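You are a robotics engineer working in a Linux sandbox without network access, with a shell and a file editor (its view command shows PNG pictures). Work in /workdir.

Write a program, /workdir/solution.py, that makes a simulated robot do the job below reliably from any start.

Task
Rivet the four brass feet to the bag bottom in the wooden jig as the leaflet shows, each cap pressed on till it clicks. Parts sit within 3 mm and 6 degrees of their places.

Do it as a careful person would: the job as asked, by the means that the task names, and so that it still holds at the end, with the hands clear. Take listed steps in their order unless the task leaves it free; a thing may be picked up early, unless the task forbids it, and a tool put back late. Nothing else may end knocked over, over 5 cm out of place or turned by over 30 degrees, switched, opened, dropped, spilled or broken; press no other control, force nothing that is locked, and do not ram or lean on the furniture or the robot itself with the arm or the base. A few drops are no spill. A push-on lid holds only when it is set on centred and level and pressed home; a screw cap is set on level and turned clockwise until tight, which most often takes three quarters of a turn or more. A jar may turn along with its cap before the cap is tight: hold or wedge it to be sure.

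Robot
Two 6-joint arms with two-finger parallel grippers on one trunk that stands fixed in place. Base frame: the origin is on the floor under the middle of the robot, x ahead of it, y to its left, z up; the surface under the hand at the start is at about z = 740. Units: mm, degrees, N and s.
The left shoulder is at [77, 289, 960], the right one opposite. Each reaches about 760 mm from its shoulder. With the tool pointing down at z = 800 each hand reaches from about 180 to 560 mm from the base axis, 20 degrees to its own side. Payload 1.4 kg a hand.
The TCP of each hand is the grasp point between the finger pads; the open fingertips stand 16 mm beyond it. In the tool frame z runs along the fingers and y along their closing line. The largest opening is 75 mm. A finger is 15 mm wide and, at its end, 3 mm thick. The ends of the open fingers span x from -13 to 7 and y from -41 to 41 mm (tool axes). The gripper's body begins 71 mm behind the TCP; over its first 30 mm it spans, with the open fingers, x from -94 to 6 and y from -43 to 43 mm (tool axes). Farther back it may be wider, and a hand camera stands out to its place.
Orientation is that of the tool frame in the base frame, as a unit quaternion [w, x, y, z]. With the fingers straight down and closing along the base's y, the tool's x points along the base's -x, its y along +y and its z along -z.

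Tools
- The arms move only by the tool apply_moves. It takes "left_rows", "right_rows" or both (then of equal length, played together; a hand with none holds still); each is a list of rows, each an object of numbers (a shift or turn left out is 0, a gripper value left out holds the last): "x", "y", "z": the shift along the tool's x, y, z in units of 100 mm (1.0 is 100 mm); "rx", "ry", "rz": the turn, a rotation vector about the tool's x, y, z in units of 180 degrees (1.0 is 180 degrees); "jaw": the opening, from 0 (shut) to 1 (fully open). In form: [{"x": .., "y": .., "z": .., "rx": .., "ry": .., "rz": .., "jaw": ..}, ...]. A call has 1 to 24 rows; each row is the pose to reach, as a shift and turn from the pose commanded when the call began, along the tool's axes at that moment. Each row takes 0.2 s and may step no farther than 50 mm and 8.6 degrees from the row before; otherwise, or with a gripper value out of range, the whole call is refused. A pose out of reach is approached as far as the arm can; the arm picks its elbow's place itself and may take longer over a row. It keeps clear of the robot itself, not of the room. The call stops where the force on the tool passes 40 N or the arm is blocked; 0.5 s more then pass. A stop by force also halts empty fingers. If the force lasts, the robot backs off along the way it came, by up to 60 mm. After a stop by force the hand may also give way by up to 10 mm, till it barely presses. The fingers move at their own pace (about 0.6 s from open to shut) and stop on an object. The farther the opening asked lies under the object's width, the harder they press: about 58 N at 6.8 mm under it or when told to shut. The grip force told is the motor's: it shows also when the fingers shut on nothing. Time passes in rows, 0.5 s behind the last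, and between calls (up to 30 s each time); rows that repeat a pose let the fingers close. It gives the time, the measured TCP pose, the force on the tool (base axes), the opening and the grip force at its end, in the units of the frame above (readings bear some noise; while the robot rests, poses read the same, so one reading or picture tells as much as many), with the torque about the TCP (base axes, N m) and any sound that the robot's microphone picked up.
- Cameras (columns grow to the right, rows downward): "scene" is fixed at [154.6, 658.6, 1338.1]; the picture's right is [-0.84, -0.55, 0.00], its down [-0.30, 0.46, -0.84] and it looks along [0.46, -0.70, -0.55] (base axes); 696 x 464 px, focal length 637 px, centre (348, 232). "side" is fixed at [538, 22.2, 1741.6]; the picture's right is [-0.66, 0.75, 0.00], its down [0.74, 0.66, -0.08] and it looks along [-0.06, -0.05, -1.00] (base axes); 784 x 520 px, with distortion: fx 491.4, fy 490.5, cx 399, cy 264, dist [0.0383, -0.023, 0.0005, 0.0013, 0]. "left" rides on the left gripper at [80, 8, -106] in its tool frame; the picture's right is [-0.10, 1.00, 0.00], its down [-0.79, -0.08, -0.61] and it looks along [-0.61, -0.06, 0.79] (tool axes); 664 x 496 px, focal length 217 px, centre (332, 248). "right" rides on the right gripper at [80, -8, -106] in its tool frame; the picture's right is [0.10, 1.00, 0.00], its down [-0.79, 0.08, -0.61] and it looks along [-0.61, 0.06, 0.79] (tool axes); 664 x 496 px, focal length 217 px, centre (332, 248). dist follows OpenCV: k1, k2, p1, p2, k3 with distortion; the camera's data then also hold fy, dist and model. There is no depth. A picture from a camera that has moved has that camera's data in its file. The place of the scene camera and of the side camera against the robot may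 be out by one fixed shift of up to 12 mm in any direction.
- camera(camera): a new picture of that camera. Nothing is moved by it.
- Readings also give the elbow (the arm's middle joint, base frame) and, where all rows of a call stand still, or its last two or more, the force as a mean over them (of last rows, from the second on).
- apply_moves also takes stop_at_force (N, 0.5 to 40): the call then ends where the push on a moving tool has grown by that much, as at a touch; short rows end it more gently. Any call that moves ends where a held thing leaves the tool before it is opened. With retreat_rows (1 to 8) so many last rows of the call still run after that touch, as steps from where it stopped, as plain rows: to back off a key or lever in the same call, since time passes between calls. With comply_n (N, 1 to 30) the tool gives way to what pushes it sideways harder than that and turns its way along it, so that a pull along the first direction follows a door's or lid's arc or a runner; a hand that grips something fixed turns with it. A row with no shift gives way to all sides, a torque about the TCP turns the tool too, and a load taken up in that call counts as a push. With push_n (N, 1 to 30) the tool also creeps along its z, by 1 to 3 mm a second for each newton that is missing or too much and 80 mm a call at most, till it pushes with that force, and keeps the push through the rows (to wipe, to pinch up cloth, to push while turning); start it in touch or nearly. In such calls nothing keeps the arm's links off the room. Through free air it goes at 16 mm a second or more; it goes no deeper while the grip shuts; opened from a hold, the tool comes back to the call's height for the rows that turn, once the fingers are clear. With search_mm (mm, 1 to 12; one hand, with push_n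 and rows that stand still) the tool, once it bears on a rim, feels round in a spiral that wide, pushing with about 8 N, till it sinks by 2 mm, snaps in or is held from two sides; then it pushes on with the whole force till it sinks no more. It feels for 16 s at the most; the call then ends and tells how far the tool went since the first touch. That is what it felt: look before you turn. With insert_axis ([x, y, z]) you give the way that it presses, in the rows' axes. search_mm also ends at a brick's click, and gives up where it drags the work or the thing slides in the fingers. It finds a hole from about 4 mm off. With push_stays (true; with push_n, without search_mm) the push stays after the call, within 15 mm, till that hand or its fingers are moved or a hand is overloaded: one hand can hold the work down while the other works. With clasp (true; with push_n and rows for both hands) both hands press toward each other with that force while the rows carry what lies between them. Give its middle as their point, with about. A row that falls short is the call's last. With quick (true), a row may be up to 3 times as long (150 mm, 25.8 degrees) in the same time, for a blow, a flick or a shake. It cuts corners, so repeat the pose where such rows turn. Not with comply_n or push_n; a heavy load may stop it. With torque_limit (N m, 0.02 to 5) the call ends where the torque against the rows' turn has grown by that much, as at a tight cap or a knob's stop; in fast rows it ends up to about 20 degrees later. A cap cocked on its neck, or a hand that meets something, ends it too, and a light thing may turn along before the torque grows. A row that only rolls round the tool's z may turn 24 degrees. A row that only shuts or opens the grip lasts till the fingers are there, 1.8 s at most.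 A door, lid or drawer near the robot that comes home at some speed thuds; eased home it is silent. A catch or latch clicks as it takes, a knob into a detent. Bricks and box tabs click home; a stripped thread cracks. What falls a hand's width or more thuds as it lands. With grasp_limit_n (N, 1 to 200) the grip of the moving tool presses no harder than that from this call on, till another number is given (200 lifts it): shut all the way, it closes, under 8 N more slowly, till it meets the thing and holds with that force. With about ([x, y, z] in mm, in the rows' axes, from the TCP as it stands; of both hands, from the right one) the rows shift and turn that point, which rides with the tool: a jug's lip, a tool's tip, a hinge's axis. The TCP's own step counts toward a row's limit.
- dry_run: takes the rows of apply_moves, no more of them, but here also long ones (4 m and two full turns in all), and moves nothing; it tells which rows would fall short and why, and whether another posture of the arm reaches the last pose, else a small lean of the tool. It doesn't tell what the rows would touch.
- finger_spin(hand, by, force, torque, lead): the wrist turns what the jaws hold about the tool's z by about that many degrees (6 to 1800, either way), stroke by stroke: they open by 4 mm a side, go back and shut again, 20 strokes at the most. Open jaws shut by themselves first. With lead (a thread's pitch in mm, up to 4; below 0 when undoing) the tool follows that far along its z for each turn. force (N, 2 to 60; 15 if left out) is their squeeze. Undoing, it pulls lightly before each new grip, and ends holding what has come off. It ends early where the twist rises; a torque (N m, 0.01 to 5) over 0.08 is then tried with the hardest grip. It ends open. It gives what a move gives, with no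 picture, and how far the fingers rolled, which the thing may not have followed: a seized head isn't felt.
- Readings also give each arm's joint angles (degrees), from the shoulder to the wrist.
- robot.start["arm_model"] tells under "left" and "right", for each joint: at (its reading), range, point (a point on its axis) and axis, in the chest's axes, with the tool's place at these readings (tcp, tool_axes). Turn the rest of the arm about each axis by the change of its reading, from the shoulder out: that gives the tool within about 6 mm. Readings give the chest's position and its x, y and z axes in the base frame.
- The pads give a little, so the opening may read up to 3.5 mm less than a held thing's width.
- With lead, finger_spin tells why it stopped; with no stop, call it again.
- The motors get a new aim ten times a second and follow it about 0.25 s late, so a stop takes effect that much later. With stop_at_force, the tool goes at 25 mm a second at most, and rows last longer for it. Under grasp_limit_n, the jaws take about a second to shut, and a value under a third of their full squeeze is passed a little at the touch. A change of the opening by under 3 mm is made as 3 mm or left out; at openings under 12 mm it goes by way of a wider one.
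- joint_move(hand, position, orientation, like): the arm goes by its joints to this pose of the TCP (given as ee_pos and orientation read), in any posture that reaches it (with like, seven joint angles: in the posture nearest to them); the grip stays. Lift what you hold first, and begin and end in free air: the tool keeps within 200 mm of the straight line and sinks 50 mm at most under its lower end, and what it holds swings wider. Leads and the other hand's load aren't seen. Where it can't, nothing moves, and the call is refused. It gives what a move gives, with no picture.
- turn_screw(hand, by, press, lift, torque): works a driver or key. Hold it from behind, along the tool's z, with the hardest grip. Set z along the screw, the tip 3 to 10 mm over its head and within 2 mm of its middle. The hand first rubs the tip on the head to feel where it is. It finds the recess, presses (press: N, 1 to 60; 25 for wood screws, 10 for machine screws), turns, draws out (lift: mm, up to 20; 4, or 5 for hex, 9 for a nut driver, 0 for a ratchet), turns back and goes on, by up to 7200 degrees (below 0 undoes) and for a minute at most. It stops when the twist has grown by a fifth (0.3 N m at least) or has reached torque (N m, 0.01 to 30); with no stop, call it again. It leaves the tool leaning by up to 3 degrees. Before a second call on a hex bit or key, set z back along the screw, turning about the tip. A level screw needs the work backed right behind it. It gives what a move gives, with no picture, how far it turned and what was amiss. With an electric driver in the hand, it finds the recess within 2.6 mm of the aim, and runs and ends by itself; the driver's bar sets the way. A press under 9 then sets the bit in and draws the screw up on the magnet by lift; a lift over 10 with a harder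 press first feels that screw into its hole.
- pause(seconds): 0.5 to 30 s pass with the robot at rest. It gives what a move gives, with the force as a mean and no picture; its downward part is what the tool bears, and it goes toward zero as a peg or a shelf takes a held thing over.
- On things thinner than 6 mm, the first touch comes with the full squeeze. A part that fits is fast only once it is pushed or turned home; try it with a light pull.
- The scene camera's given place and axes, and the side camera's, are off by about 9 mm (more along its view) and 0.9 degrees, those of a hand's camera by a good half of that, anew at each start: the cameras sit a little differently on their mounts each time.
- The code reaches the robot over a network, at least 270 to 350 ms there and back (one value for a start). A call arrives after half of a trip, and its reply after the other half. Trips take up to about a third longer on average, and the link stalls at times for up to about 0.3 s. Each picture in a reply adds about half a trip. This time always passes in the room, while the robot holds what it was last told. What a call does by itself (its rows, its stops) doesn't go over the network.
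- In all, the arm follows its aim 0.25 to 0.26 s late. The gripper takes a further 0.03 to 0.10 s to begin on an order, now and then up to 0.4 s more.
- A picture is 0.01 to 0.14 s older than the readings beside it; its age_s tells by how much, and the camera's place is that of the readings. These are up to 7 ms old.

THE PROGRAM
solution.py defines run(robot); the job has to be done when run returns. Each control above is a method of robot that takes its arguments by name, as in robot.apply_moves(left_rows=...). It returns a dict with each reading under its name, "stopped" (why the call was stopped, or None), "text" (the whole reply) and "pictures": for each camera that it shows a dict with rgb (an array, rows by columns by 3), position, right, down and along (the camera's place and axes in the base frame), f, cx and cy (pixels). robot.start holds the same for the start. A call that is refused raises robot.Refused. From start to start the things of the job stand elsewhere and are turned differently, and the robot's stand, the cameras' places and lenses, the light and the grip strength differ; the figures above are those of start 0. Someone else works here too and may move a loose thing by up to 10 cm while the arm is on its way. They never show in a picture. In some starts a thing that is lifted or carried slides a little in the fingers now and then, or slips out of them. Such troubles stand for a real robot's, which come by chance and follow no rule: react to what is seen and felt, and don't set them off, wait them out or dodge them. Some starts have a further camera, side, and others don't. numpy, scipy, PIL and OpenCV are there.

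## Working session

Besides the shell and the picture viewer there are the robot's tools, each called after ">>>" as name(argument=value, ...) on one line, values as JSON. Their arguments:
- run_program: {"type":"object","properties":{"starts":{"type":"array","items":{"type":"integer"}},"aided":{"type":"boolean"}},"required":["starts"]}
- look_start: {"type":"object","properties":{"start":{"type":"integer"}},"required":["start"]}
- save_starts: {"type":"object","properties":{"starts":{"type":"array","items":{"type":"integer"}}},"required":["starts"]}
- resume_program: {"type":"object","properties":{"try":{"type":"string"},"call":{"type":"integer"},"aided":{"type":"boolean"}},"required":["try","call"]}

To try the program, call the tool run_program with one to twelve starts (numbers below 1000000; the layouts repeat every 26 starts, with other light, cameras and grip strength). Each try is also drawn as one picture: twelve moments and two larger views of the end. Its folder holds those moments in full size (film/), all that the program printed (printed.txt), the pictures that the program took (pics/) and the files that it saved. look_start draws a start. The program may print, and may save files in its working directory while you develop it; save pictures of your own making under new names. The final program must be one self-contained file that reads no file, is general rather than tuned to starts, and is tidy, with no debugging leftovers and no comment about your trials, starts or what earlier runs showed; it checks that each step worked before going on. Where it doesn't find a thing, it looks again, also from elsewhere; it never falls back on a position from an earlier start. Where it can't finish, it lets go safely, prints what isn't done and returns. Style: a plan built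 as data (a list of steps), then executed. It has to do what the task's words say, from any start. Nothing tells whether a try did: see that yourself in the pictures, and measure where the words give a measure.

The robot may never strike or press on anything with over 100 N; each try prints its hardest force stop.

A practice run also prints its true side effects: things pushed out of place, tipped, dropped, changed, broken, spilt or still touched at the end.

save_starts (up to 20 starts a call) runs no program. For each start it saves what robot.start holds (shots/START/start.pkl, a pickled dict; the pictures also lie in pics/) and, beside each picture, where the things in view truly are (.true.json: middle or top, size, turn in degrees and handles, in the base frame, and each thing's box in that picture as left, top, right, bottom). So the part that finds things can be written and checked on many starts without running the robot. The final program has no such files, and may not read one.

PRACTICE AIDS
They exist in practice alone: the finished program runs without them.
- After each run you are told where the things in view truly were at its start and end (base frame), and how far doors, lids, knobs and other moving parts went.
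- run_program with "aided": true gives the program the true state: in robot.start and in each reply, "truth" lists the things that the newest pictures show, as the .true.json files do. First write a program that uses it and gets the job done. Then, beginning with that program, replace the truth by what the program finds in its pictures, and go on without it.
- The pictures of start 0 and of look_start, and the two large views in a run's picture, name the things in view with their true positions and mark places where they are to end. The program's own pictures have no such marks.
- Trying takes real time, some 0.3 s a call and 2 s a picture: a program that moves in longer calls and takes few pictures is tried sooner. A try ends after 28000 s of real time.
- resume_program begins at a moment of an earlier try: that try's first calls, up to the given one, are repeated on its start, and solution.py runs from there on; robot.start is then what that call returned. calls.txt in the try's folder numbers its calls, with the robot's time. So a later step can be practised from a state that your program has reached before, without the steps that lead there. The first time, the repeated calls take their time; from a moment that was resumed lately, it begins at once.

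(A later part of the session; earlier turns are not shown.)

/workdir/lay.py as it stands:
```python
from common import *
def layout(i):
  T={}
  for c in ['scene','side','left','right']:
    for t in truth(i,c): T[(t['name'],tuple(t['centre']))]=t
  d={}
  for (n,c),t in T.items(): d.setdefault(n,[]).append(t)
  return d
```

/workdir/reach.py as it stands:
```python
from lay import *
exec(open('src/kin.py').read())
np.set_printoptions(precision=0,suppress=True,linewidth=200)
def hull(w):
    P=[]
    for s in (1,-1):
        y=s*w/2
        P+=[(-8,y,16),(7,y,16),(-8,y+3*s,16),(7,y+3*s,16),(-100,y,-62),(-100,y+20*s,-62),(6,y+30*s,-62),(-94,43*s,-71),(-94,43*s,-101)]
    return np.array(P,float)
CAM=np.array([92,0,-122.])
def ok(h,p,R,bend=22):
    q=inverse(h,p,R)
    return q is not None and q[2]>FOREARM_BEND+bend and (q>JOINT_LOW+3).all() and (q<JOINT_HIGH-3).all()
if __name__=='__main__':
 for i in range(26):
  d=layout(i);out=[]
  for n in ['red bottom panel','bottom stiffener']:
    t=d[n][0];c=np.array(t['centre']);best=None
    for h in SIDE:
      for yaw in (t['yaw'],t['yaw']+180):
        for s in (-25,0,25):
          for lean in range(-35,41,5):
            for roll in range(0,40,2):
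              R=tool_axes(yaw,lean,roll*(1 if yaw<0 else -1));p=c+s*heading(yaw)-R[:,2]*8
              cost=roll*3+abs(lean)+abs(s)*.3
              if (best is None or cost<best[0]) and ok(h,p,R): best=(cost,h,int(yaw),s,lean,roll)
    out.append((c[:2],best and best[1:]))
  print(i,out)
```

```bash
cd /workdir; cat src/bench.py src/reach.py
```

```text
REST_Z = TABLE_Z + 14.0
PERCH = Pose((9.0, 0.0, Foot.seat_height + Foot.height))
CELL = 2.0
MAP = np.stack(np.meshgrid(np.arange(210.0, 830.0, CELL), np.arange(-540.0, 540.0, CELL), [TABLE_Z + 7.0], indexing="ij"), axis=-1)[:, :, 0]


def lying(shift, turn=1e-3):
    """The spread of the pose of a thing that lies flat at a known height."""
    return shift, shift, 1e-3, 1e-3, 1e-3, turn


def find_flat(views, thing, near, others, reach, turn):
    """Looks for a long flat thing within reach and turn of a pose; gives its pose, the share of edges met and their number."""
    poses = [near.moved(turn=UP * angle) for angle in np.arange(-turn, turn + 0.1, 4.0)]
    rough, _ = best_pose(views, thing, poses, grid(reach, 3.0), 2.0)
    return fit_thing(views, thing, rough, others, lying(5.0, 4.0), (6, 4, 3, 2))


def from_above(view, things=()):
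    """The view's colours on the map of the table, and where it shows the table well."""
    uv = view.project(MAP)
    sight = view.pose.p - MAP
    distance = np.linalg.norm(sight, axis=2)
    seen = view.sees(uv) & (sight[..., 2] > 0.45 * distance) & (distance < 520.0)
    covered = view.outline_mask([thing.pose(slab.corners()) for thing in things for slab in thing.slabs], 3)
    return view.sample(uv), seen & (view.sample(uv, covered) == 0)


def patches(mask, least_area):
    """The map points of each large patch of a mask."""
    mask = cv2.morphologyEx(mask.astype(np.uint8), cv2.MORPH_OPEN, np.ones((3, 3), np.uint8))
    mask = cv2.morphologyEx(cv2.morphologyEx(mask, cv2.MORPH_CLOSE, np.ones((7, 7), np.uint8)), cv2.MORPH_OPEN, np.ones((11, 11), np.uint8))
    count, labels, stats, _ = cv2.connectedComponentsWithStats(mask)
    return [MAP[labels == k] for k in range(1, count) if stats[k, cv2.CC_STAT_AREA] * CELL ** 2 > least_area]


def leaflet_behind(points):
    """A standing sheet that leans back from the near edge of a white patch."""
    ys = np.unique(points[:, 1])
    xs = np.array([points[points[:, 1] == y, 0].min() for y in ys])
    half = len(ys) // 2
    slope = np.clip(np.median((xs[half:2 * half] - xs[:half]) / (ys[half:2 * half] - ys[:half])), -0.2, 0.2)
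    x0 = np.median(xs - slope * ys)
    along = ys[xs - slope * ys - x0 < 12.0]
    y = (along.min() + along.max()) / 2
    R = rot(UP, -math.degrees(math.atan(slope))) @ rot([0, 1, 0], 25.0)
    return Thing(Pose((x0 + slope * y, y, TABLE_Z + 3.0), R), (Slab(40.0, np.ptp(along) + 10.0, 1.0, 0.0, 300.0, x=20.0),))


def block_at(points):
    """A low wooden block over a patch, with room for whatever stands on it."""
    (x, y), (length, width), angle = cv2.minAreaRect(points[:, :2].astype(np.float32))
    inner = Slab(max(length - 46.0, 10.0), max(width - 46.0, 10.0), 4.0, 0.0, 42.0)
    return Thing(flat_pose(x, y, TABLE_Z, angle), (Slab(length, width, 4.0, 0.0, 13.0), inner))


def odd_spots(views, things):
    """Places where something small stands out from the bare table, the plainest first, each with how brassy it is."""
    odd, brass, count = np.zeros((3,) + MAP.shape[:2], np.float32)
    for view in views:
        colours, seen = from_above(view, things)
        weight = seen.astype(np.float32)
        filler = cv2.blur(colours * weight[..., None], (31, 31)) / (cv2.blur(weight, (31, 31))[..., None] + 1e-3)
        colours = np.where(seen[..., None], colours, filler)
        table = cv2.medianBlur(np.clip(colours, 0, 255).astype(np.uint8), 13).astype(np.float32)
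        weight *= (np.ptp(table, axis=2) < 25.0) & (np.abs(table.mean(axis=2) - GREY) < 55.0)
        odd += weight * np.minimum(np.abs(colours - table).max(axis=2), 40.0)
        brass += weight * (colours[..., 1] - colours[..., 2]) / (colours.sum(axis=2) + 30.0)
        count += weight
    odd, brass = (cv2.GaussianBlur(total / np.maximum(count, 1.0), (0, 0), 2.5) for total in (odd, brass))
    peaks = (odd == cv2.dilate(odd, np.ones((11, 11), np.uint8))) & (odd > 6.0)
    return [(MAP[peaks][k], brass[peaks][k], odd[peaks][k]) for k in np.argsort(-odd[peaks])[:20]]


def best_views(views, point, things, most):
    """The views that show a point from nearest and steepest."""
    around = point + ring(12.0, 6)[0]
    views = [view for view in views if view.sees(view.project(around)).all() and unhidden(around, view.pose.p, things).sum() > 3]
    return sorted(views, key=lambda view: np.sum((view.pose.p - point) ** 2) / (view.pose.p[2] - TABLE_Z))[:most]


class Bench:
    """What is known of the things on the table, in a frame tied to the jig."""

    def __init__(self):
        self.jig = self.panel = self.stiffener = self.rest = None
        self.feet, self.caps, self.leaflets, self.blocks, self.blanks = [], [], [], [], []

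    @property
    def things(self):
        return [thing for thing in (self.jig, self.panel, self.stiffener, self.rest) if thing] + self.feet + self.caps + self.leaflets + self.blocks

    def parts(self, kind):
        return self.feet if kind is Foot else self.caps

    def find_jig(self, view, near):
        """Places the jig where this view has it, which fixes the frame."""
        jig = Jig(flat_pose(near[0], near[1], TABLE_Z + Jig.height, -90.0))
        fits = []
        for place in [jig.pose.moved((0.0, y, 0.0)) for y in (0.0, 150.0, -150.0)]:
            jig.pose = find_flat([view], jig, place, [], 130.0, 8.0)[0]
            fits.append((*self.fit_camera(view, np.diag([10.0, 10.0, 10.0, 3.0, 3.0, 3.0]) ** 2, jig)[2:], jig.pose))
        share, _, jig.pose = max(fits, key=lambda fit: fit[0] * min(fit[1], 200))
        self.jig = jig if share > 0.8 else None

    def fit_camera(self, view, covariance, jig):
        """The shift and turn of the camera that lay the jig's edges on the picture's; their covariance, the share met and their number."""
        base, count = view.pose, [0]

        def sights(x):
            view.pose = base.moved(x[:3], x[3:])
            edges = visible_edges(view, jig, self.things).placed(jig.pose)
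            count[0] = len(edges)
            return [(view, edges, lambda y: view.project(edges.points, base.moved(y[:3], y[3:])))]

        sight = jig.pose.p - base.p
        axes = np.linalg.svd(sight[None])[2]
        seeming_shift = axes @ np.hstack([-np.eye(3), -np.cross(np.eye(3), sight).T * math.pi / 180])
        spread = seeming_shift @ covariance @ seeming_shift.T
        doubt = math.sqrt(np.linalg.eigvalsh(spread).max())
        fits = [(*fit_edges(sights, covariance, (4, 3, 2, 2) if doubt < 3.0 else (5, 4, 4, 3, 3, 2, 2, 2)), count[0])]
        for depth in (0.0, 1.2, -1.2, 2.4, -2.4):
            if max(fit[2] for fit in fits) > 0.93 or doubt < 3.0 or (depth and spread[0, 0] < 25.0):
                break
            view.pose, along = base, depth * math.sqrt(spread[0, 0]) * axes[0]
            shifts = along + grid(3.5 * doubt, max(1.0, doubt / 8), axes[1:])
            shift = shifts[shift_scores(view, jig, jig.pose, shifts, 2.0 if doubt > 4.0 else 0.8).argmax()]
            start = covariance @ seeming_shift.T @ np.linalg.solve(spread, axes @ shift)
            fits.append((*fit_edges(sights, covariance, (8, 6, 6, 4, 4, 3, 3, 2, 2, 2), start), count[0]))
        view.pose = base
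        return max(fits, key=lambda fit: fit[2])

    def sight_jig(self, view, doubt):
        """The camera's pose and its covariance from the jig in the picture alone, or None; doubt bounds the search."""
        x, covariance, share, count = self.fit_camera(view, doubt, self.jig)
        if share < 0.8 or count < 40:
            return None
        alone = np.linalg.inv(np.linalg.inv(covariance) - 0.97 * np.linalg.inv(doubt))
        return view.pose.moved(*np.split(alone @ np.linalg.solve(covariance, x), 2)), alone

    def anchor(self, arm, view):
        """Lets the arm's calibration learn from the jig where the view shows it, and sets the view's camera accordingly."""
        view.pose, doubt = arm.calibration.expect(*view.posture)
        sighting = self.sight_jig(view, 3.0 * doubt)
        view.anchored = sighting is not None
        if view.anchored:
            arm.calibration.learn(*view.posture, *sighting)
            view.pose = arm.calibration.eye(*view.posture)

    def calibrate(self, arm, views):
        """Goes over an arm's views together, so that no early misfit stays."""
        for _ in range(2):
            for view in views:
                view.pose = arm.calibration.eye(*view.posture)
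            sightings = [self.sight_jig(view, np.diag([5.0, 5.0, 5.0, 1.0, 1.0, 1.0]) ** 2) for view in views]
            arm.calibration.forget()
            for view, sighting in zip(views, sightings):
                if sighting:
                    arm.calibration.learn(*view.posture, *sighting)
        for view in views:
            view.pose = arm.calibration.eye(*view.posture)

    def look(self, arm, anchored=True):
        view = arm.photograph()
        if self.jig and anchored:
            self.anchor(arm, view)
        if arm.load:
            arm.load.pose = arm.tool @ arm.grip
        return view

    def find_plates(self, views):
        """Finds the panel, the stiffener behind it and the rest that they lie on."""
        near = self.jig.pose.moved((100.0, 0.0, REST_Z - self.jig.pose.p[2]))
        plates = []
        for kind, reach, turn in ((Panel, 160.0, 12.0), (Stiffener, 40.0, 4.0)):
            plate = kind(near)
            for _ in range(2):
                chosen = best_views(views, plate.pose.p, [], 4)
                if not chosen:
                    return
                plate.pose, share, count = find_flat(chosen, plate, plate.pose, [self.jig] + plates, reach, turn)
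                reach, turn = 12.0, 4.0
            if share < 0.5:
                return
            plates.append(plate)
            near = plate.pose @ Pose((0.0, 87.0, 0.0))
        self.panel, self.stiffener = plates
        self.rest = Rest(self.panel.pose @ Pose((0.0, 45.0, 0.0)))
        self.rest.home = self.rest.pose

    def find_scenery(self, views):
        """Notes the leaflets and the wooden blocks that are not part of the job."""
        layers = [np.ma.masked_array(colours, np.repeat(~seen[..., None], 3, axis=2)) for colours, seen in map(from_above, views)]
        colours = np.ma.median(np.ma.stack(layers), axis=0).filled(0.0)
        level, warmth = colours.mean(axis=2), (colours[..., 0] - colours[..., 2]) / (colours.sum(axis=2) + 10.0)
        behind = MAP[..., 0] > self.jig.pose.p[0] + 130.0
        table = np.ma.median(np.ma.masked_array(level, behind | (np.abs(warmth) > 0.04) | (level == 0)), axis=0).filled(GREY)
        free = np.min([thing.distance(MAP) for thing in (self.jig, self.panel, self.rest)], axis=0) > 20.0
        self.leaflets = [leaflet_behind(points) for points in patches(behind & (level > 1.33 * table) & (warmth < 0.05), 2000.0)]
        blocks = [block_at(points) for points in patches(free & (warmth > 0.05), 4000.0)]
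        self.blocks = [block for block in blocks if all(sheet.pose.inv()(block.pose.p)[0] < -20.0 for sheet in self.leaflets)]

    def find_parts(self, views):
        """Adds the feet and caps that these views show standing on the table, the plainest first, up to four of each."""
        found = []
        for spot, brass, _ in odd_spots(views, self.things):
            chosen = best_views(views, spot, self.things, 4)
            for kind in (Foot, Cap)[:1 if brass > 0.04 else 2] if chosen and self.in_work_area(spot) else ():
                part = kind(flat_pose(spot[0], spot[1], TABLE_Z))
                rough, score = best_pose(chosen, part, [part.pose], grid(14.0, 1.0))
                part.pose = fit_thing(chosen, part, rough, self.things, lying(2.0), (2, 2))[0]
                found.append((score, part))
        for score, part in sorted(found, key=lambda find: -find[0]):
            kind = self.parts(type(part))
            if score > 0.42 and len(kind) < len(HOLES) and gap_between(part.pose.p[None] + 6.0 * UP, self.things) > 5.0:
                kind.append(part)

    def ground(self, points):
        """These points set down on whatever flat top is highest there."""
        heights = [TABLE_Z * np.ones(len(points))]
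        for thing in (self.jig, self.panel, self.stiffener, self.rest):
            top = thing.pose(thing.hull)[:, 2].max()
            heights.append(top * (thing.distance(points * (1.0, 1.0, 0.0) + UP * top) < 1.0))
        return np.column_stack([points[:, :2], np.max(heights, axis=0)])

    def find_stray(self, views, kind, near):
        """The part of a kind that the views show best, however it lies: anywhere on the table, or on anything near a point."""
        part, known = kind(Pose()), self.feet + self.caps
        for view in views:
            view.hidden = view.hidden | view.outline_mask([other.pose(slab.corners()) for other in known for slab in other.slabs], 1)
        areas = [(spot, 14.0) for spot, _, _ in odd_spots(views, self.things) if self.in_work_area(spot)]
        areas += [] if near is None else [(spot, 30.0) for spot in np.vstack([near, ring(48.0, 6, near)[0]])]
        rough = []
        for spot, reach in areas:
            places, chosen = self.ground(spot + grid(reach, 2.0)), best_views(views, self.ground(spot[None])[0] + 7.0 * UP, [], 4)
            if chosen:
                pose, score = best_pose(chosen, part, part.stances(), places, 1.2)
                rough.append((score * (0.7 + 0.075 * len(chosen)) - self.blanks_near(pose.p), pose, chosen))
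        found = []
        for _, part.pose, chosen in sorted(rough, key=lambda find: -find[0])[:4]:
            for poses, shifts in (([part.pose], grid(2.0, 0.7)), (part.tumbles(), cube(5.0, 1.25))):
                spread = lying(2.0, 8.0) if len(poses) == 1 else (2.0, 2.0, 2.0, 8.0, 8.0, 8.0)
                pose, _, count = fit_thing(chosen, part, best_pose(chosen, part, poses, shifts)[0], self.things, spread, (2, 2, 2))
                score = sum(evidence(view, part, self.things, pose) for view in chosen) / max(count, 100)
                found.append((score - 0.04 * (len(poses) > 1) - self.blanks_near(pose.p), pose))
        score, part.pose = max(found, key=lambda find: find[0], default=(0.0, None))
        return part if score > 0.15 else None

    def blanks_near(self, point):
        """How much it counts against a place that the fingers have come up empty there."""
        return 0.06 * sum(np.linalg.norm(point - blank) < 12.0 for blank in self.blanks)

    def find_again(self, views, thing):
        """Looks for a plate or the rest round its last place, flat at any height or aslant; tells whether it is found."""
        levels = [REST_Z] if thing is self.rest else [REST_Z, TABLE_Z, *(self.jig.pose.p[2] + np.array([thing.seat_height, 16.0, PERCH.p[2]]))]
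        fits = [find_flat(views, thing, flat_pose(*thing.pose.p[:2], z, thing.pose.yaw), self.things, 110.0, 36.0) for z in levels]
        pose, share, count = max(fits, key=lambda fit: fit[1] * min(fit[2], 150))
        if share < 0.85 and thing is not self.rest:
            slants = [pose @ Pose(R=from_rotvec((roll, pitch, yaw))) for roll in range(-30, 31, 10) for pitch in range(-12, 13, 4) for yaw in (-3, 0, 3)]
            slant = fit_thing(views, thing, best_pose(views, thing, slants, cube(12.0, 3.0), 2.0)[0], self.things, np.full(6, 5.0), (6, 4, 3, 2, 2))
            pose, share, count = slant if slant[1] > share + 0.05 else (pose, share, count)
        if share > 0.55:
            thing.pose = pose
        return share > 0.55

    def in_work_area(self, point):
        """Whether a point is clear of the other kit and on the jig's side of it."""
        middle = self.jig.pose.p[1]
        return all(block.distance(point) > 10.0 and (point[1] - middle) / (block.pose.p[1] - middle) < 1.0 for block in self.blocks)
SIGHT_LINE = rot([0, 1, 0], -13.0) @ UP
PARKED = np.array([300.0, 430.0, 930.0])


def gap_between(points, things, need=0.0, table=40.0):
    """The least distance from these points to the things, less what each point needs; distances over table don't matter."""
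    need, gap = need * np.ones(len(points)), table
    for thing in things:
        near = ((np.linalg.norm(points - thing.pose.p, axis=1) - need < thing.extent + gap)
                & (points[:, 2] - need < thing.pose(thing.hull)[:, 2].max() + gap))
        if near.any():
            gap = min(gap, (thing.distance(points[near]) - need[near]).min())
    return gap


def clearance(points, things):
    """The least distance from these points to the table and the things."""
    return gap_between(points, things, 0.0, points[:, 2].min() - TABLE_Z)


def azimuth(arm, point):
    x, y, _ = point - arm_base(arm.hand)
    return math.degrees(math.atan2(y, x))


def outline_of(arm, opening=None):
    """Points of the gripper and of what it holds, in the tool frame."""
    points = gripper_points(max(arm.opening, arm.jaw) if opening is None else opening)
    return np.vstack([points, arm.grip(arm.load.hull)]) if arm.load else points


def raised(arm, pose, height):
    """Joint readings for the pose lifted to a height, and drawn toward the shoulder as far as reach demands."""
    inward = -heading(azimuth(arm, pose.p))
    rise = max(height - pose.p[2], 0.0)
    choices = (arm.joints(pose.moved(UP * rise + inward * rise * share)) for share in (0.0, 0.15, 0.4, 0.8))
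    return next((q for q in choices if q is not None), None)


def rise(arm, height):
    q = raised(arm, arm.tool, arm.tool.p[2] + height)
    if q is not None:
        arm.follow([q], 12.0, True)


def travel(arm, goal, things, margin=15.0):
    """Takes the tool to a pose through free air, over the things if need be."""
    things = [thing for thing in things if thing is not arm.load]
    points, here, end = outline_of(arm), arm.tool, arm.joints(goal)
    if end is None:
        raise Trouble(f"the {arm.hand} arm does not reach")
    room = [clearance(pose(points), things) - 1.0 for pose in (here, goal)]

    def clear(start, stop):
        for q in arm.between(start, stop, 12.0):
            pose = arm.calibration.tool(q, 0.0)
            wanted = min(margin, *(gap + 0.25 * np.linalg.norm(pose.p - at.p) for gap, at in zip(room, (here, goal))))
            if clearance(pose(points), things) < wanted - 1.0:
                return False
        return True

    for height in TABLE_Z + np.array([0.0, 75.0, 100.0, 130.0, 170.0]):
        stops = [arm.q] + [raised(arm, pose, height) for pose in (here, goal) if pose.p[2] < height - 5.0] + [end]
        if all(q is not None for q in stops) and all(clear(*leg) for leg in zip(stops, stops[1:])):
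            if arm.follow(stops[1:], 30.0):
                raise Trouble(f"the {arm.hand} arm was stopped on its way")
            return
    raise Trouble(f"no free way for the {arm.hand} arm")


def viewpoint(arm, target, distance, things, swing=0.0, lean=15.0):
    """A tool pose that shows the target clear of the fingers, about as swung from the arm's plane and as leant as asked."""
    points = outline_of(arm)
    choices = [(0.4 * abs(s - swing) + abs(l - lean), s, l) for s in range(-75, 76, 15) for l in range(-10, 46, 5)]
    for _, s, l in sorted(choices):
        R = tool_axes(azimuth(arm, target) + s * SIDE[arm.hand], l)
        pose = Pose(target - R @ (distance * SIGHT_LINE + arm.calibration.mount.p), R)
        if arm.joints(pose, 12.0) is not None and clearance(pose(points), [t for t in things if t is not arm.load]) > 25.0:
            return pose
    return None


def park(arm, things):
    place = PARKED * (1.0, SIDE[arm.hand], 1.0)
    if np.linalg.norm(arm.tool.p - place) > 60.0:
        travel(arm, Pose(place, tool_axes(azimuth(arm, place))), things)
```

```bash
cd /workdir; cat src/holds.py src/hands.py
```

```text
Hold = namedtuple("Hold", "cost arm grip pose")
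TIP_CORNERS = np.array([(FINGER_FRONT, 0.0, FINGER_TIP), (FINGER_BACK[0], 0.0, FINGER_TIP)])
PAD_MIDDLE = np.array([1.0, 0.0, 14.0])


def pinch(height, R, along=0.0):
    """The grip on a thing whose upright axis runs between the pads, the fingertips' ends at a height on it."""
    p = np.array([along, 0.0, 0.0]) - R @ PAD_MIDDLE
    p[2] = height - (TIP_CORNERS @ R.T)[:, 2].min()
    return Pose(p, R).inv()


def tilt_left(grip):
    """The tilt at which a part is set down from a grip: so small that it rights itself, or else on its side."""
    lean = math.degrees(math.atan2(grip.R[2, 0], -grip.R[2, 2]))
    left = lean - np.clip(lean, -25.0, 40.0)
    return left if abs(left) < 31.0 else float(np.clip(math.copysign(90.0, lean), lean - 45.0, lean + 35.0))


def grips(thing):
    """The ways to hold a thing, as its pose in the tool frame, each with how awkward it is."""
    if isinstance(thing, Part) and not thing.upright:
        ways = [Pose(PAD_MIDDLE - UP) @ Pose(UP * thing.waist, tool_axes(0.0, lean)).inv() for lean in range(-125, 146, 5)]
        return [((tilt_left(grip) / 15.0) ** 2, grip) for grip in ways]
    if isinstance(thing, Part):
        return [((lean / 20.0) ** 2, pinch(thing.pinch_height, tool_axes(0.0, lean))) for lean in range(0, 51, 5)]
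    if isinstance(thing, Rest):
        return [((lean / 25.0) ** 2 + 0.1 * (depth + 10.0) + abs(along + 45.0) / 50.0, pinch(depth, tool_axes(90.0, lean)) @ Pose((rail, -along, 0.0)))
                for lean in range(0, 46, 5) for rail in (-45.0, 45.0)
                for along, depth in ((-62.0, -10.0), (-45.0, -10.0), (-28.0, -10.0), (-3.0, -6.0), (0.0, -6.0), (3.0, -6.0))]
    end = thing.slabs[0].half[0] - 18.0
    return [(((lean + 10.0) / 25.0) ** 2 + (roll / 4.0) ** 2 + 2.5 * math.sqrt(abs(along) / 40.0),
             pinch(thing.height - 4.5 - thing.width / 2 * abs(math.sin(math.radians(roll))), tool_axes(0.0, lean, roll), along))
            for lean in range(-35, 31, 5) for roll in range(-9, 10, 3) for along in (-end, -20.0, 0.0, 20.0, end)]


def strain(q):
    """How awkward a posture is: a wrist far from straight or an elbow near to it."""
    return ((q[4] - 90.0) / 50.0) ** 2 + (q[5] / 110.0) ** 2 + (q[3] / 85.0) ** 4 + (max(55.0 - q[2], 0.0) / 15.0) ** 2


def room(tool, opening, things):
    """How much room the gripper has to spare; it needs more the farther from the fingertips."""
    points = gripper_points(opening)
    need, points = 0.04 * np.linalg.norm(points[:, ::2] - PAD_MIDDLE[::2], axis=1), tool(points)
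    return min((points[:, 2] - need).min() - TABLE_Z, gap_between(points, things, need + 1.0, 12.0))


def best_turn(arm, thing, pose, grip, opening, things, lift=0.0, spare=6.0, axis=UP):
    """Of the thing's turns about an axis, the best pose to hold it in, with its cost (infinite where there is none)."""
    things = [other for other in things if other is not thing]
    options = []
    for turn in thing.turns:
        turned = pose.moved(turn=axis * turn)
        q = arm.joints(turned @ grip.inv(), spare)
        if q is not None:
            options.append((strain(q), turned))
    best = (math.inf, None)
    for cost, turned in sorted(options, key=lambda option: option[0]):
        if cost >= best[0]:
            break
        tool = turned @ grip.inv()
        if arm.joints(tool.moved(UP * (30.0 + thing.height))) is not None and room(tool.moved(UP * lift), opening, things) > 0.0:
            crowding = 1.0 / (0.3 + max(room(tool.moved(UP * (lift + 5.0)), opening + 4.0, things), 0.0) / 2.0)
            eye = tool(arm.calibration.mount.p)
            hidden = 1.0 - unhidden(turned(thing.hull[::7]) + UP * 2.0, eye, things).mean()
            best = min(best, (cost + crowding + 3.0 * hidden, turned), key=lambda option: option[0])
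    return best


def best_hold(arms, thing, seat, things, most=math.inf):
    """The best way to take a thing to a seat in one go, with the thing's pose as the grip takes it; it has no arm where there is none."""
    best = Hold(most, None, None, None)
    lift = 0.0 if isinstance(thing, Part) else 4.0
    for awkward, grip in sorted(grips(thing), key=lambda option: option[0]):
        for arm in arms:
            if awkward < best[0]:
                cost, turned = best_turn(arm, thing, thing.pose, grip, thing.approach, things, axis=thing.pose.R[:, 2])
                if seat and awkward + cost < best[0]:
                    cost += best_turn(arm, thing, seat, grip, thing.release, things, lift)[0]
                if awkward + cost < best[0]:
                    best = Hold(awkward + cost, arm, grip, turned)
    return best


def best_press(arms, cap, things):
    """The best way to stand the front edge of the shut fingertips on a cap."""
    grips = [((lean / 20.0) ** 2, Pose(TIP_CORNERS[0]) @ Pose((-1.0, 0.0, cap.height), tool_axes(0.0, lean)).inv()) for lean in range(10, 41, 5)]
    options = [(awkward, arm, grip, *best_turn(arm, cap, cap.pose, grip, 0.0, things)) for awkward, grip in grips for arm in arms]
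    return min((Hold(awkward + cost, pose and arm, grip, pose) for awkward, arm, grip, cost, pose in options), key=lambda hold: hold.cost)


class Slides:
    """The ways along which the rest can be slid with its load, on a grid of shifts and turns from its home."""
    GRID = np.stack(np.meshgrid(np.arange(-160.0, 31.0, 10.0), np.arange(-240.0, 241.0, 10.0), np.arange(-60.0, 61.0, 6.0), indexing="ij"), axis=-1)
    WEIGHTS = np.array([1.0, 1.0, 2.5])
    MOVES = np.indices((3, 3, 3)).transpose(1, 2, 3, 0) - 1
    STEPS = np.linalg.norm(MOVES * (GRID[1, 1, 1] - GRID[0, 0, 0]) * WEIGHTS, axis=3)

    def __init__(self, rest, things):
        self.rest, self.load = rest, [thing for thing in things if rest.carries(thing)]
        self.fixed = [thing for thing in things if thing is not rest and thing not in self.load]
        gaps = self.gaps(rest.hull[::2], self.fixed)
        for plate in self.load:
            gaps = np.minimum(gaps, self.gaps((rest.pose.inv() @ plate.pose)(plate.hull[::2]), self.fixed))
        self.start = self.cell(rest.pose)
        toll = np.where(gaps > min(gaps[self.start] - 1.0, 6.0), 2.0 * np.maximum(16.0 - gaps, 0.0), np.inf)
        self.lengths, before = np.full(toll.shape, np.inf), None
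        self.lengths[self.start] = 0.0
        while not np.array_equal(self.lengths, before):
            before = self.lengths
            self.lengths = np.minimum(before, ndimage.grey_erosion(before, structure=-self.STEPS, mode="nearest") + toll)

    def gaps(self, points, things):
        """The least distance from these points of the rest to the things, all over the grid."""
        distances = np.min([thing.distance(MAP) for thing in things], axis=0)
        turned = [self.rest.home.moved(turn=UP * turn)(points) - MAP[0, 0] for turn in self.GRID[0, 0, :, 2]]
        return np.stack([ndimage.map_coordinates(distances, np.moveaxis(self.GRID[:, :, :1, :2] + at[:, :2], -1, 0) / CELL, order=0).min(axis=2)
                         for at in turned], axis=2)

    def cell(self, pose, among=True):
        misfit = np.linalg.norm((self.GRID - self.rest.home.offset_to(pose)[[0, 1, 5]]) * self.WEIGHTS, axis=3)
        return np.unravel_index(np.where(among, misfit, np.inf).argmin(), misfit.shape)

    def pose(self, cell):
        x, y, turn = self.GRID[cell]
        return self.rest.home.moved((x, y, 0.0), UP * turn)

    def way(self, cell):
        """The poses from the rest's own to a cell."""
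        way, lengths = [], np.pad(self.lengths, 1, constant_values=np.inf)
        while cell != self.start:
            way.append(self.pose(cell))
            around = lengths[tuple(slice(k, k + 3) for k in cell)] + np.where(self.STEPS > 0, self.STEPS, np.inf)
            cell = tuple(cell + self.MOVES.reshape(-1, 3)[around.argmin()])
        return [self.rest.pose] + way[::-1]

    def riders(self, pose):
        """The load as it lies with the rest at a pose."""
        return [type(plate)(pose @ self.rest.pose.inv() @ plate.pose) for plate in self.load]

    def best_drag(self, arms, way):
        """The best way to hold a rail all along a way."""
        best = Hold(math.inf, None, None, None)
        for awkward, grip in sorted(grips(self.rest), key=lambda option: option[0]):
            for arm in arms if awkward < best[0] else ():
                tools = [pose @ grip.inv() for pose in way[:-1:2] + way[-1:]]
                postures = [arm.joints(tool, 4.0) for tool in tools]
                if all(q is not None for q in postures) and awkward + max(map(strain, postures)) < best[0]:
                    ends = [best_turn(arm, self.rest, pose, grip, self.rest.approach, self.fixed + self.riders(pose))[0] for pose in (way[0], way[-1])]
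                    cost = awkward + max(*map(strain, postures), *ends)
                    if cost < best[0] and all(room(tool, self.rest.width, self.fixed) > 2.0 for tool in tools):
                        best = Hold(cost, arm, grip, way[0])
        return best

    def best_for(self, arms, plate, seat, most):
        """The slide after which a plate on the rest goes best to its seat, if that costs under most: the way and the hold."""
        holds = [(awkward + best_turn(arm, plate, seat, grip, plate.release, self.fixed, 4.0)[0], arm, grip.inv())
                 for awkward, grip in sorted(grips(plate), key=lambda option: option[0]) if awkward < 2.1 for arm in arms]
        holds = sorted((hold for hold in holds if hold[0] < 4.0), key=lambda hold: hold[0])[:14:2]
        cells = {(rows[min(k, len(rows) - 1)], y, turn) for y, turn in np.ndindex(self.lengths.shape[1:]) if y % 2 == 0
                 for rows in [np.flatnonzero(np.isfinite(self.lengths[:, y, turn]))] for k in (1, 4) if len(rows)}

        def promise(cell):
            pose = self.riders(self.pose(cell))[self.load.index(plate)].pose
            postures = [(cost, arm.joints(turned @ tool, 6.0)) for turned in (pose, pose.moved(turn=UP * 180.0)) for cost, arm, tool in holds
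                        if np.linalg.norm((pose.p - arm_base(arm.hand))[:2]) < 680.0]
            return min([cost + strain(q) for cost, q in postures if q is not None], default=math.inf) + self.lengths[cell] / 120.0

        best = (most, None)
        for _, cell in sorted((promise(cell), cell) for cell in cells)[:30:2]:
            way, bother = self.way(cell), self.lengths[cell] / 120.0
            riders = self.riders(way[-1])
            cost = bother + best_hold(arms, riders[self.load.index(plate)], seat, self.fixed + riders + [Rest(way[-1])], best[0] - bother)[0]
            if cost < best[0] - 0.5:
                drag = self.best_drag(arms, way)
                best = min(best, (cost + 0.3 * drag.cost, (way, drag)), key=lambda option: option[0])
        return best[1]
FEELERS = np.vstack([np.zeros((2, 3)), ring(1.6, 5)[0][[0, 2, 4, 1, 3]]])


def spread_in(R, shifts, turns):
    """The covariance of a pose from its spreads along and about the axes R."""
    root = np.kron(np.eye(2), R) * np.concatenate([shifts, turns])
    return root @ root.T


def refit(bench, views, thing, reach):
    """Sets a lying thing's pose by close views; tells whether they show it within reach of its place."""
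    if not views:
        return False
    if isinstance(thing, Part):
        rough, _ = best_pose(views, thing, [thing.pose], grid(reach, 0.7))
        pose, share, count = fit_thing(views, thing, rough, bench.things, lying(2.0, 4.0), (3, 2, 2))
    else:
        pose, share, count = find_flat(views, thing, thing.pose, bench.things, reach, 4.0)
    if share >= 0.55 and count >= 10:
        thing.pose = pose
    return thing.pose is pose


def look_at(bench, arm, target, distance, swing=0.0, lean=15.0):
    """A list of one view of the target, or of none where the arm has no viewpoint for it."""
    pose = viewpoint(arm, np.array(target, float), distance, bench.things, swing, lean)
    if pose is None:
        return []
    travel(arm, pose, bench.things)
    return [bench.look(arm)]


def see_load(bench, arm):
    """Looks whether the held thing has slid or swung in the fingers, and measures how it sits there now."""
    thing, view = arm.load, bench.look(arm)
    axes, pads = arm.tool.R, arm.tool(PAD_MIDDLE)
    swung = [Pose(pads).moved(turn=axes[:, 1] * angle) @ Pose(-pads) @ thing.pose for angle in (0, -4, 4, -8, 8, -13, 13, -20, 20)]
    if isinstance(thing, Part):
        options = [(evidence(view, thing, [bench.jig], pose.moved(-UP * drop)) - 0.1 * k, pose.moved(-UP * drop))
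                   for k, pose in enumerate(swung) for drop in range(-3, 11)]
        score, slid = max(options, key=lambda option: option[0])
        if score > max(score for score, _ in options[1:6]) + 4.0:
            thing.pose = fit_thing([view], thing, slid, [], spread_in(axes, (0.5, 0.3, 1.0), (0.3, 2.0, 0.3)), (2, 2))[0]
    else:
        spread = spread_in(axes, (2.0, 0.6, 1.0), (2.0, 2.0, 1.0))
        pose, share, _ = fit_thing([view], thing, thing.pose, bench.things, spread, (4, 3, 2, 2))
        if share < 0.65:
            rough, _ = best_pose([view], thing, swung, grid(12.0, 1.0, axes.T[::2]))
            slid, better, _ = fit_thing([view], thing, rough, bench.things, spread, (3, 2, 2))
            pose = slid if better > share + 0.15 else pose
        thing.pose = pose
    arm.grip = arm.tool.inv() @ thing.pose


def take(bench, thing, hold):
    """Looks, and closes on the thing; raises Lost where it is gone."""
    arm = hold.arm
    thing.pose, arm.jaw = hold.pose, thing.approach

    def tool(height):
        return thing.pose.moved(UP * height) @ hold.grip.inv()

    travel(arm, tool(30.0 + thing.height), bench.things)
    seen = refit(bench, [bench.look(arm)], thing, 12.0)
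    if not seen:
        if not refit(bench, look_at(bench, arm, thing.pose.p, 200.0), thing, 12.0):
            raise Lost(thing)
        travel(arm, tool(30.0 + thing.height), bench.things)
    arm.glide(tool(14.0), 8.0)
    if seen and not refit(bench, [bench.look(arm, False)], thing, 3.0):
        arm.glide(tool(30.0 + thing.height))
        if not refit(bench, [bench.look(arm)], thing, 3.0):
            raise Lost(thing)
        arm.glide(tool(14.0), 8.0)
    arm.settle(tool(0.0), 1.3, 4)
    arm.set_jaw(0.0, grasp_limit_n=thing.squeeze)
    arm.load, arm.grip = thing, arm.tool.inv() @ thing.pose
    arm.grip.p[1] = hold.grip.p[1]
    arm.check_load()
    spread = spread_in(arm.tool.R, (1.5, 0.4, 0.8), (0.3, 0.3, 1.0)) if isinstance(thing, Part) else lying(2.0, 2.0)
    view = bench.look(arm)
    pose, share, _ = fit_thing([view], thing, thing.pose, bench.things, spread, (3, 2, 2))
    if share > 0.5:
        thing.pose, arm.grip = pose, arm.tool.inv() @ pose


def lift(bench, arm):
    arm.glide(arm.tool.moved(UP * 22.0), 8.0)
    see_load(bench, arm)


def let_go(arm):
    """Opens the fingers and lifts them clear."""
    opening, arm.load = arm.load.release, None
    arm.set_jaw(opening)
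    rise(arm, 30.0)


def put(bench, arm, seat, entry=0.0):
    """Sets the held thing down at a seat that it enters over the last entry millimetres, and keeps hold of it."""
    thing = arm.load
    others = [other for other in bench.things if other is not thing]
    drop = 4 if isinstance(thing, Part) else 9

    def plan():
        turned = best_turn(arm, thing, seat, arm.grip, thing.release, others, drop, 1.0)[1]
        if turned is None:
            raise Trouble(f"the {thing.name} can't be brought to its place as it is held")
        return turned

    def tool(height, aside=0.0):
        return seat.moved(UP * height + aside) @ arm.grip.inv()

    seat = plan()
    travel(arm, tool(entry + 20.0), bench.things)
    see_load(bench, arm)
    if arm.joints(tool(entry + 7.0)) is None:
        seat = plan()
        travel(arm, tool(entry + 20.0), bench.things)
    for aside in FEELERS:
        arm.glide(tool(entry + 7.0, aside), 5.0)
        see_load(bench, arm)
        arm.settle(tool(entry + 3.0, aside), 0.9 if entry else 3.0, 4)
        lowest = next((h for h in range(drop) if room(tool(h), thing.release, others) > -1.0), drop)
        arm.glide(tool(lowest - 2.5, aside), 3.0, True)
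        see_load(bench, arm)
        if not entry or (thing.pose.p - seat.p)[2] < max(0.65 * entry, lowest + 2.0):
            return seat
    raise Trouble(f"the {thing.name} does not go into its place")


def press_home(bench, cap, hold):
    """Stands the shut fingertips on a cap and presses till it clicks."""
    arm = hold.arm
    arm.jaw = 0.0

    def tool(height):
        return hold.pose.moved(UP * height) @ hold.grip.inv()

    travel(arm, tool(25.0), bench.things)
    bench.look(arm)
    arm.settle(tool(5.0), 1.3, 4)
    arm.glide(tool(-4.0), 3.0, True)
    arm.press(TIP_CORNERS[0], (14.0, 20.0, 26.0, 32.0))
    rise(arm, 30.0)


def slide(bench, slides, way, hold):
    """Takes the rest by a rail and slides it along a way, with the plates that lie on it."""
    arm, rest = hold.arm, bench.rest
    take(bench, rest, hold)
    places = [rest.pose.inv() @ plate.pose for plate in slides.load]
    try:
        line = [arm.calibration.joints(pose.moved(UP * 0.5) @ arm.grip.inv()) for pose in way[1:]]
        if not arm.follow([q for q in line if q is not None], 8.0, True):
            arm.settle(way[-1].moved(UP * 0.5) @ arm.grip.inv(), 2.5, 2, True)
        let_go(arm)
    finally:
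        rest.pose = flat_pose(*rest.pose.p[:2], REST_Z, rest.pose.yaw)
        for plate, place in zip(slides.load, places):
            plate.pose = rest.pose @ place
    views = look_at(bench, arm, rest.pose.p, 220.0, 0.0, 25.0)
    for thing in [rest] + slides.load:
        refit(bench, views, thing, 12.0)


def sits_at(thing, seat):
    """Whether a thing's pose is that of its seat, however it is turned there."""
    points = HOLES if isinstance(thing, Plate) else np.array([[0.0, 0.0, 0.0], [0.0, 0.0, thing.height]])
    misfit = np.abs(thing.pose(points)[:, None] - seat(points) - 0.8 * UP).max(axis=2).min(axis=1)
    return misfit.max() < 3.0


def inspect(bench, arm, thing):
    """Measures from two sides how a thing that was just set down lies; raises Lost where it isn't seen."""
    views = [view for swing in (30.0, -30.0) for view in look_at(bench, arm, thing.pose.p, 180.0, swing)]
    rough, _ = best_pose(views, thing, [thing.pose.moved(UP * rise) for rise in np.arange(0.0, thing.entry + 1.0, 1.5)], grid(5.0, 1.0))
    spread = (2.0, 2.0, 2.0, 3.0, 3.0, 1e-3 if isinstance(thing, Part) else 2.0)
    thing.pose, share, _ = max((fit_thing(views, thing, pose, bench.things, spread, (3, 2, 2)) for pose in (thing.pose, rough)), key=lambda fit: fit[1])
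    if share < 0.55:
        raise Lost(thing)
```

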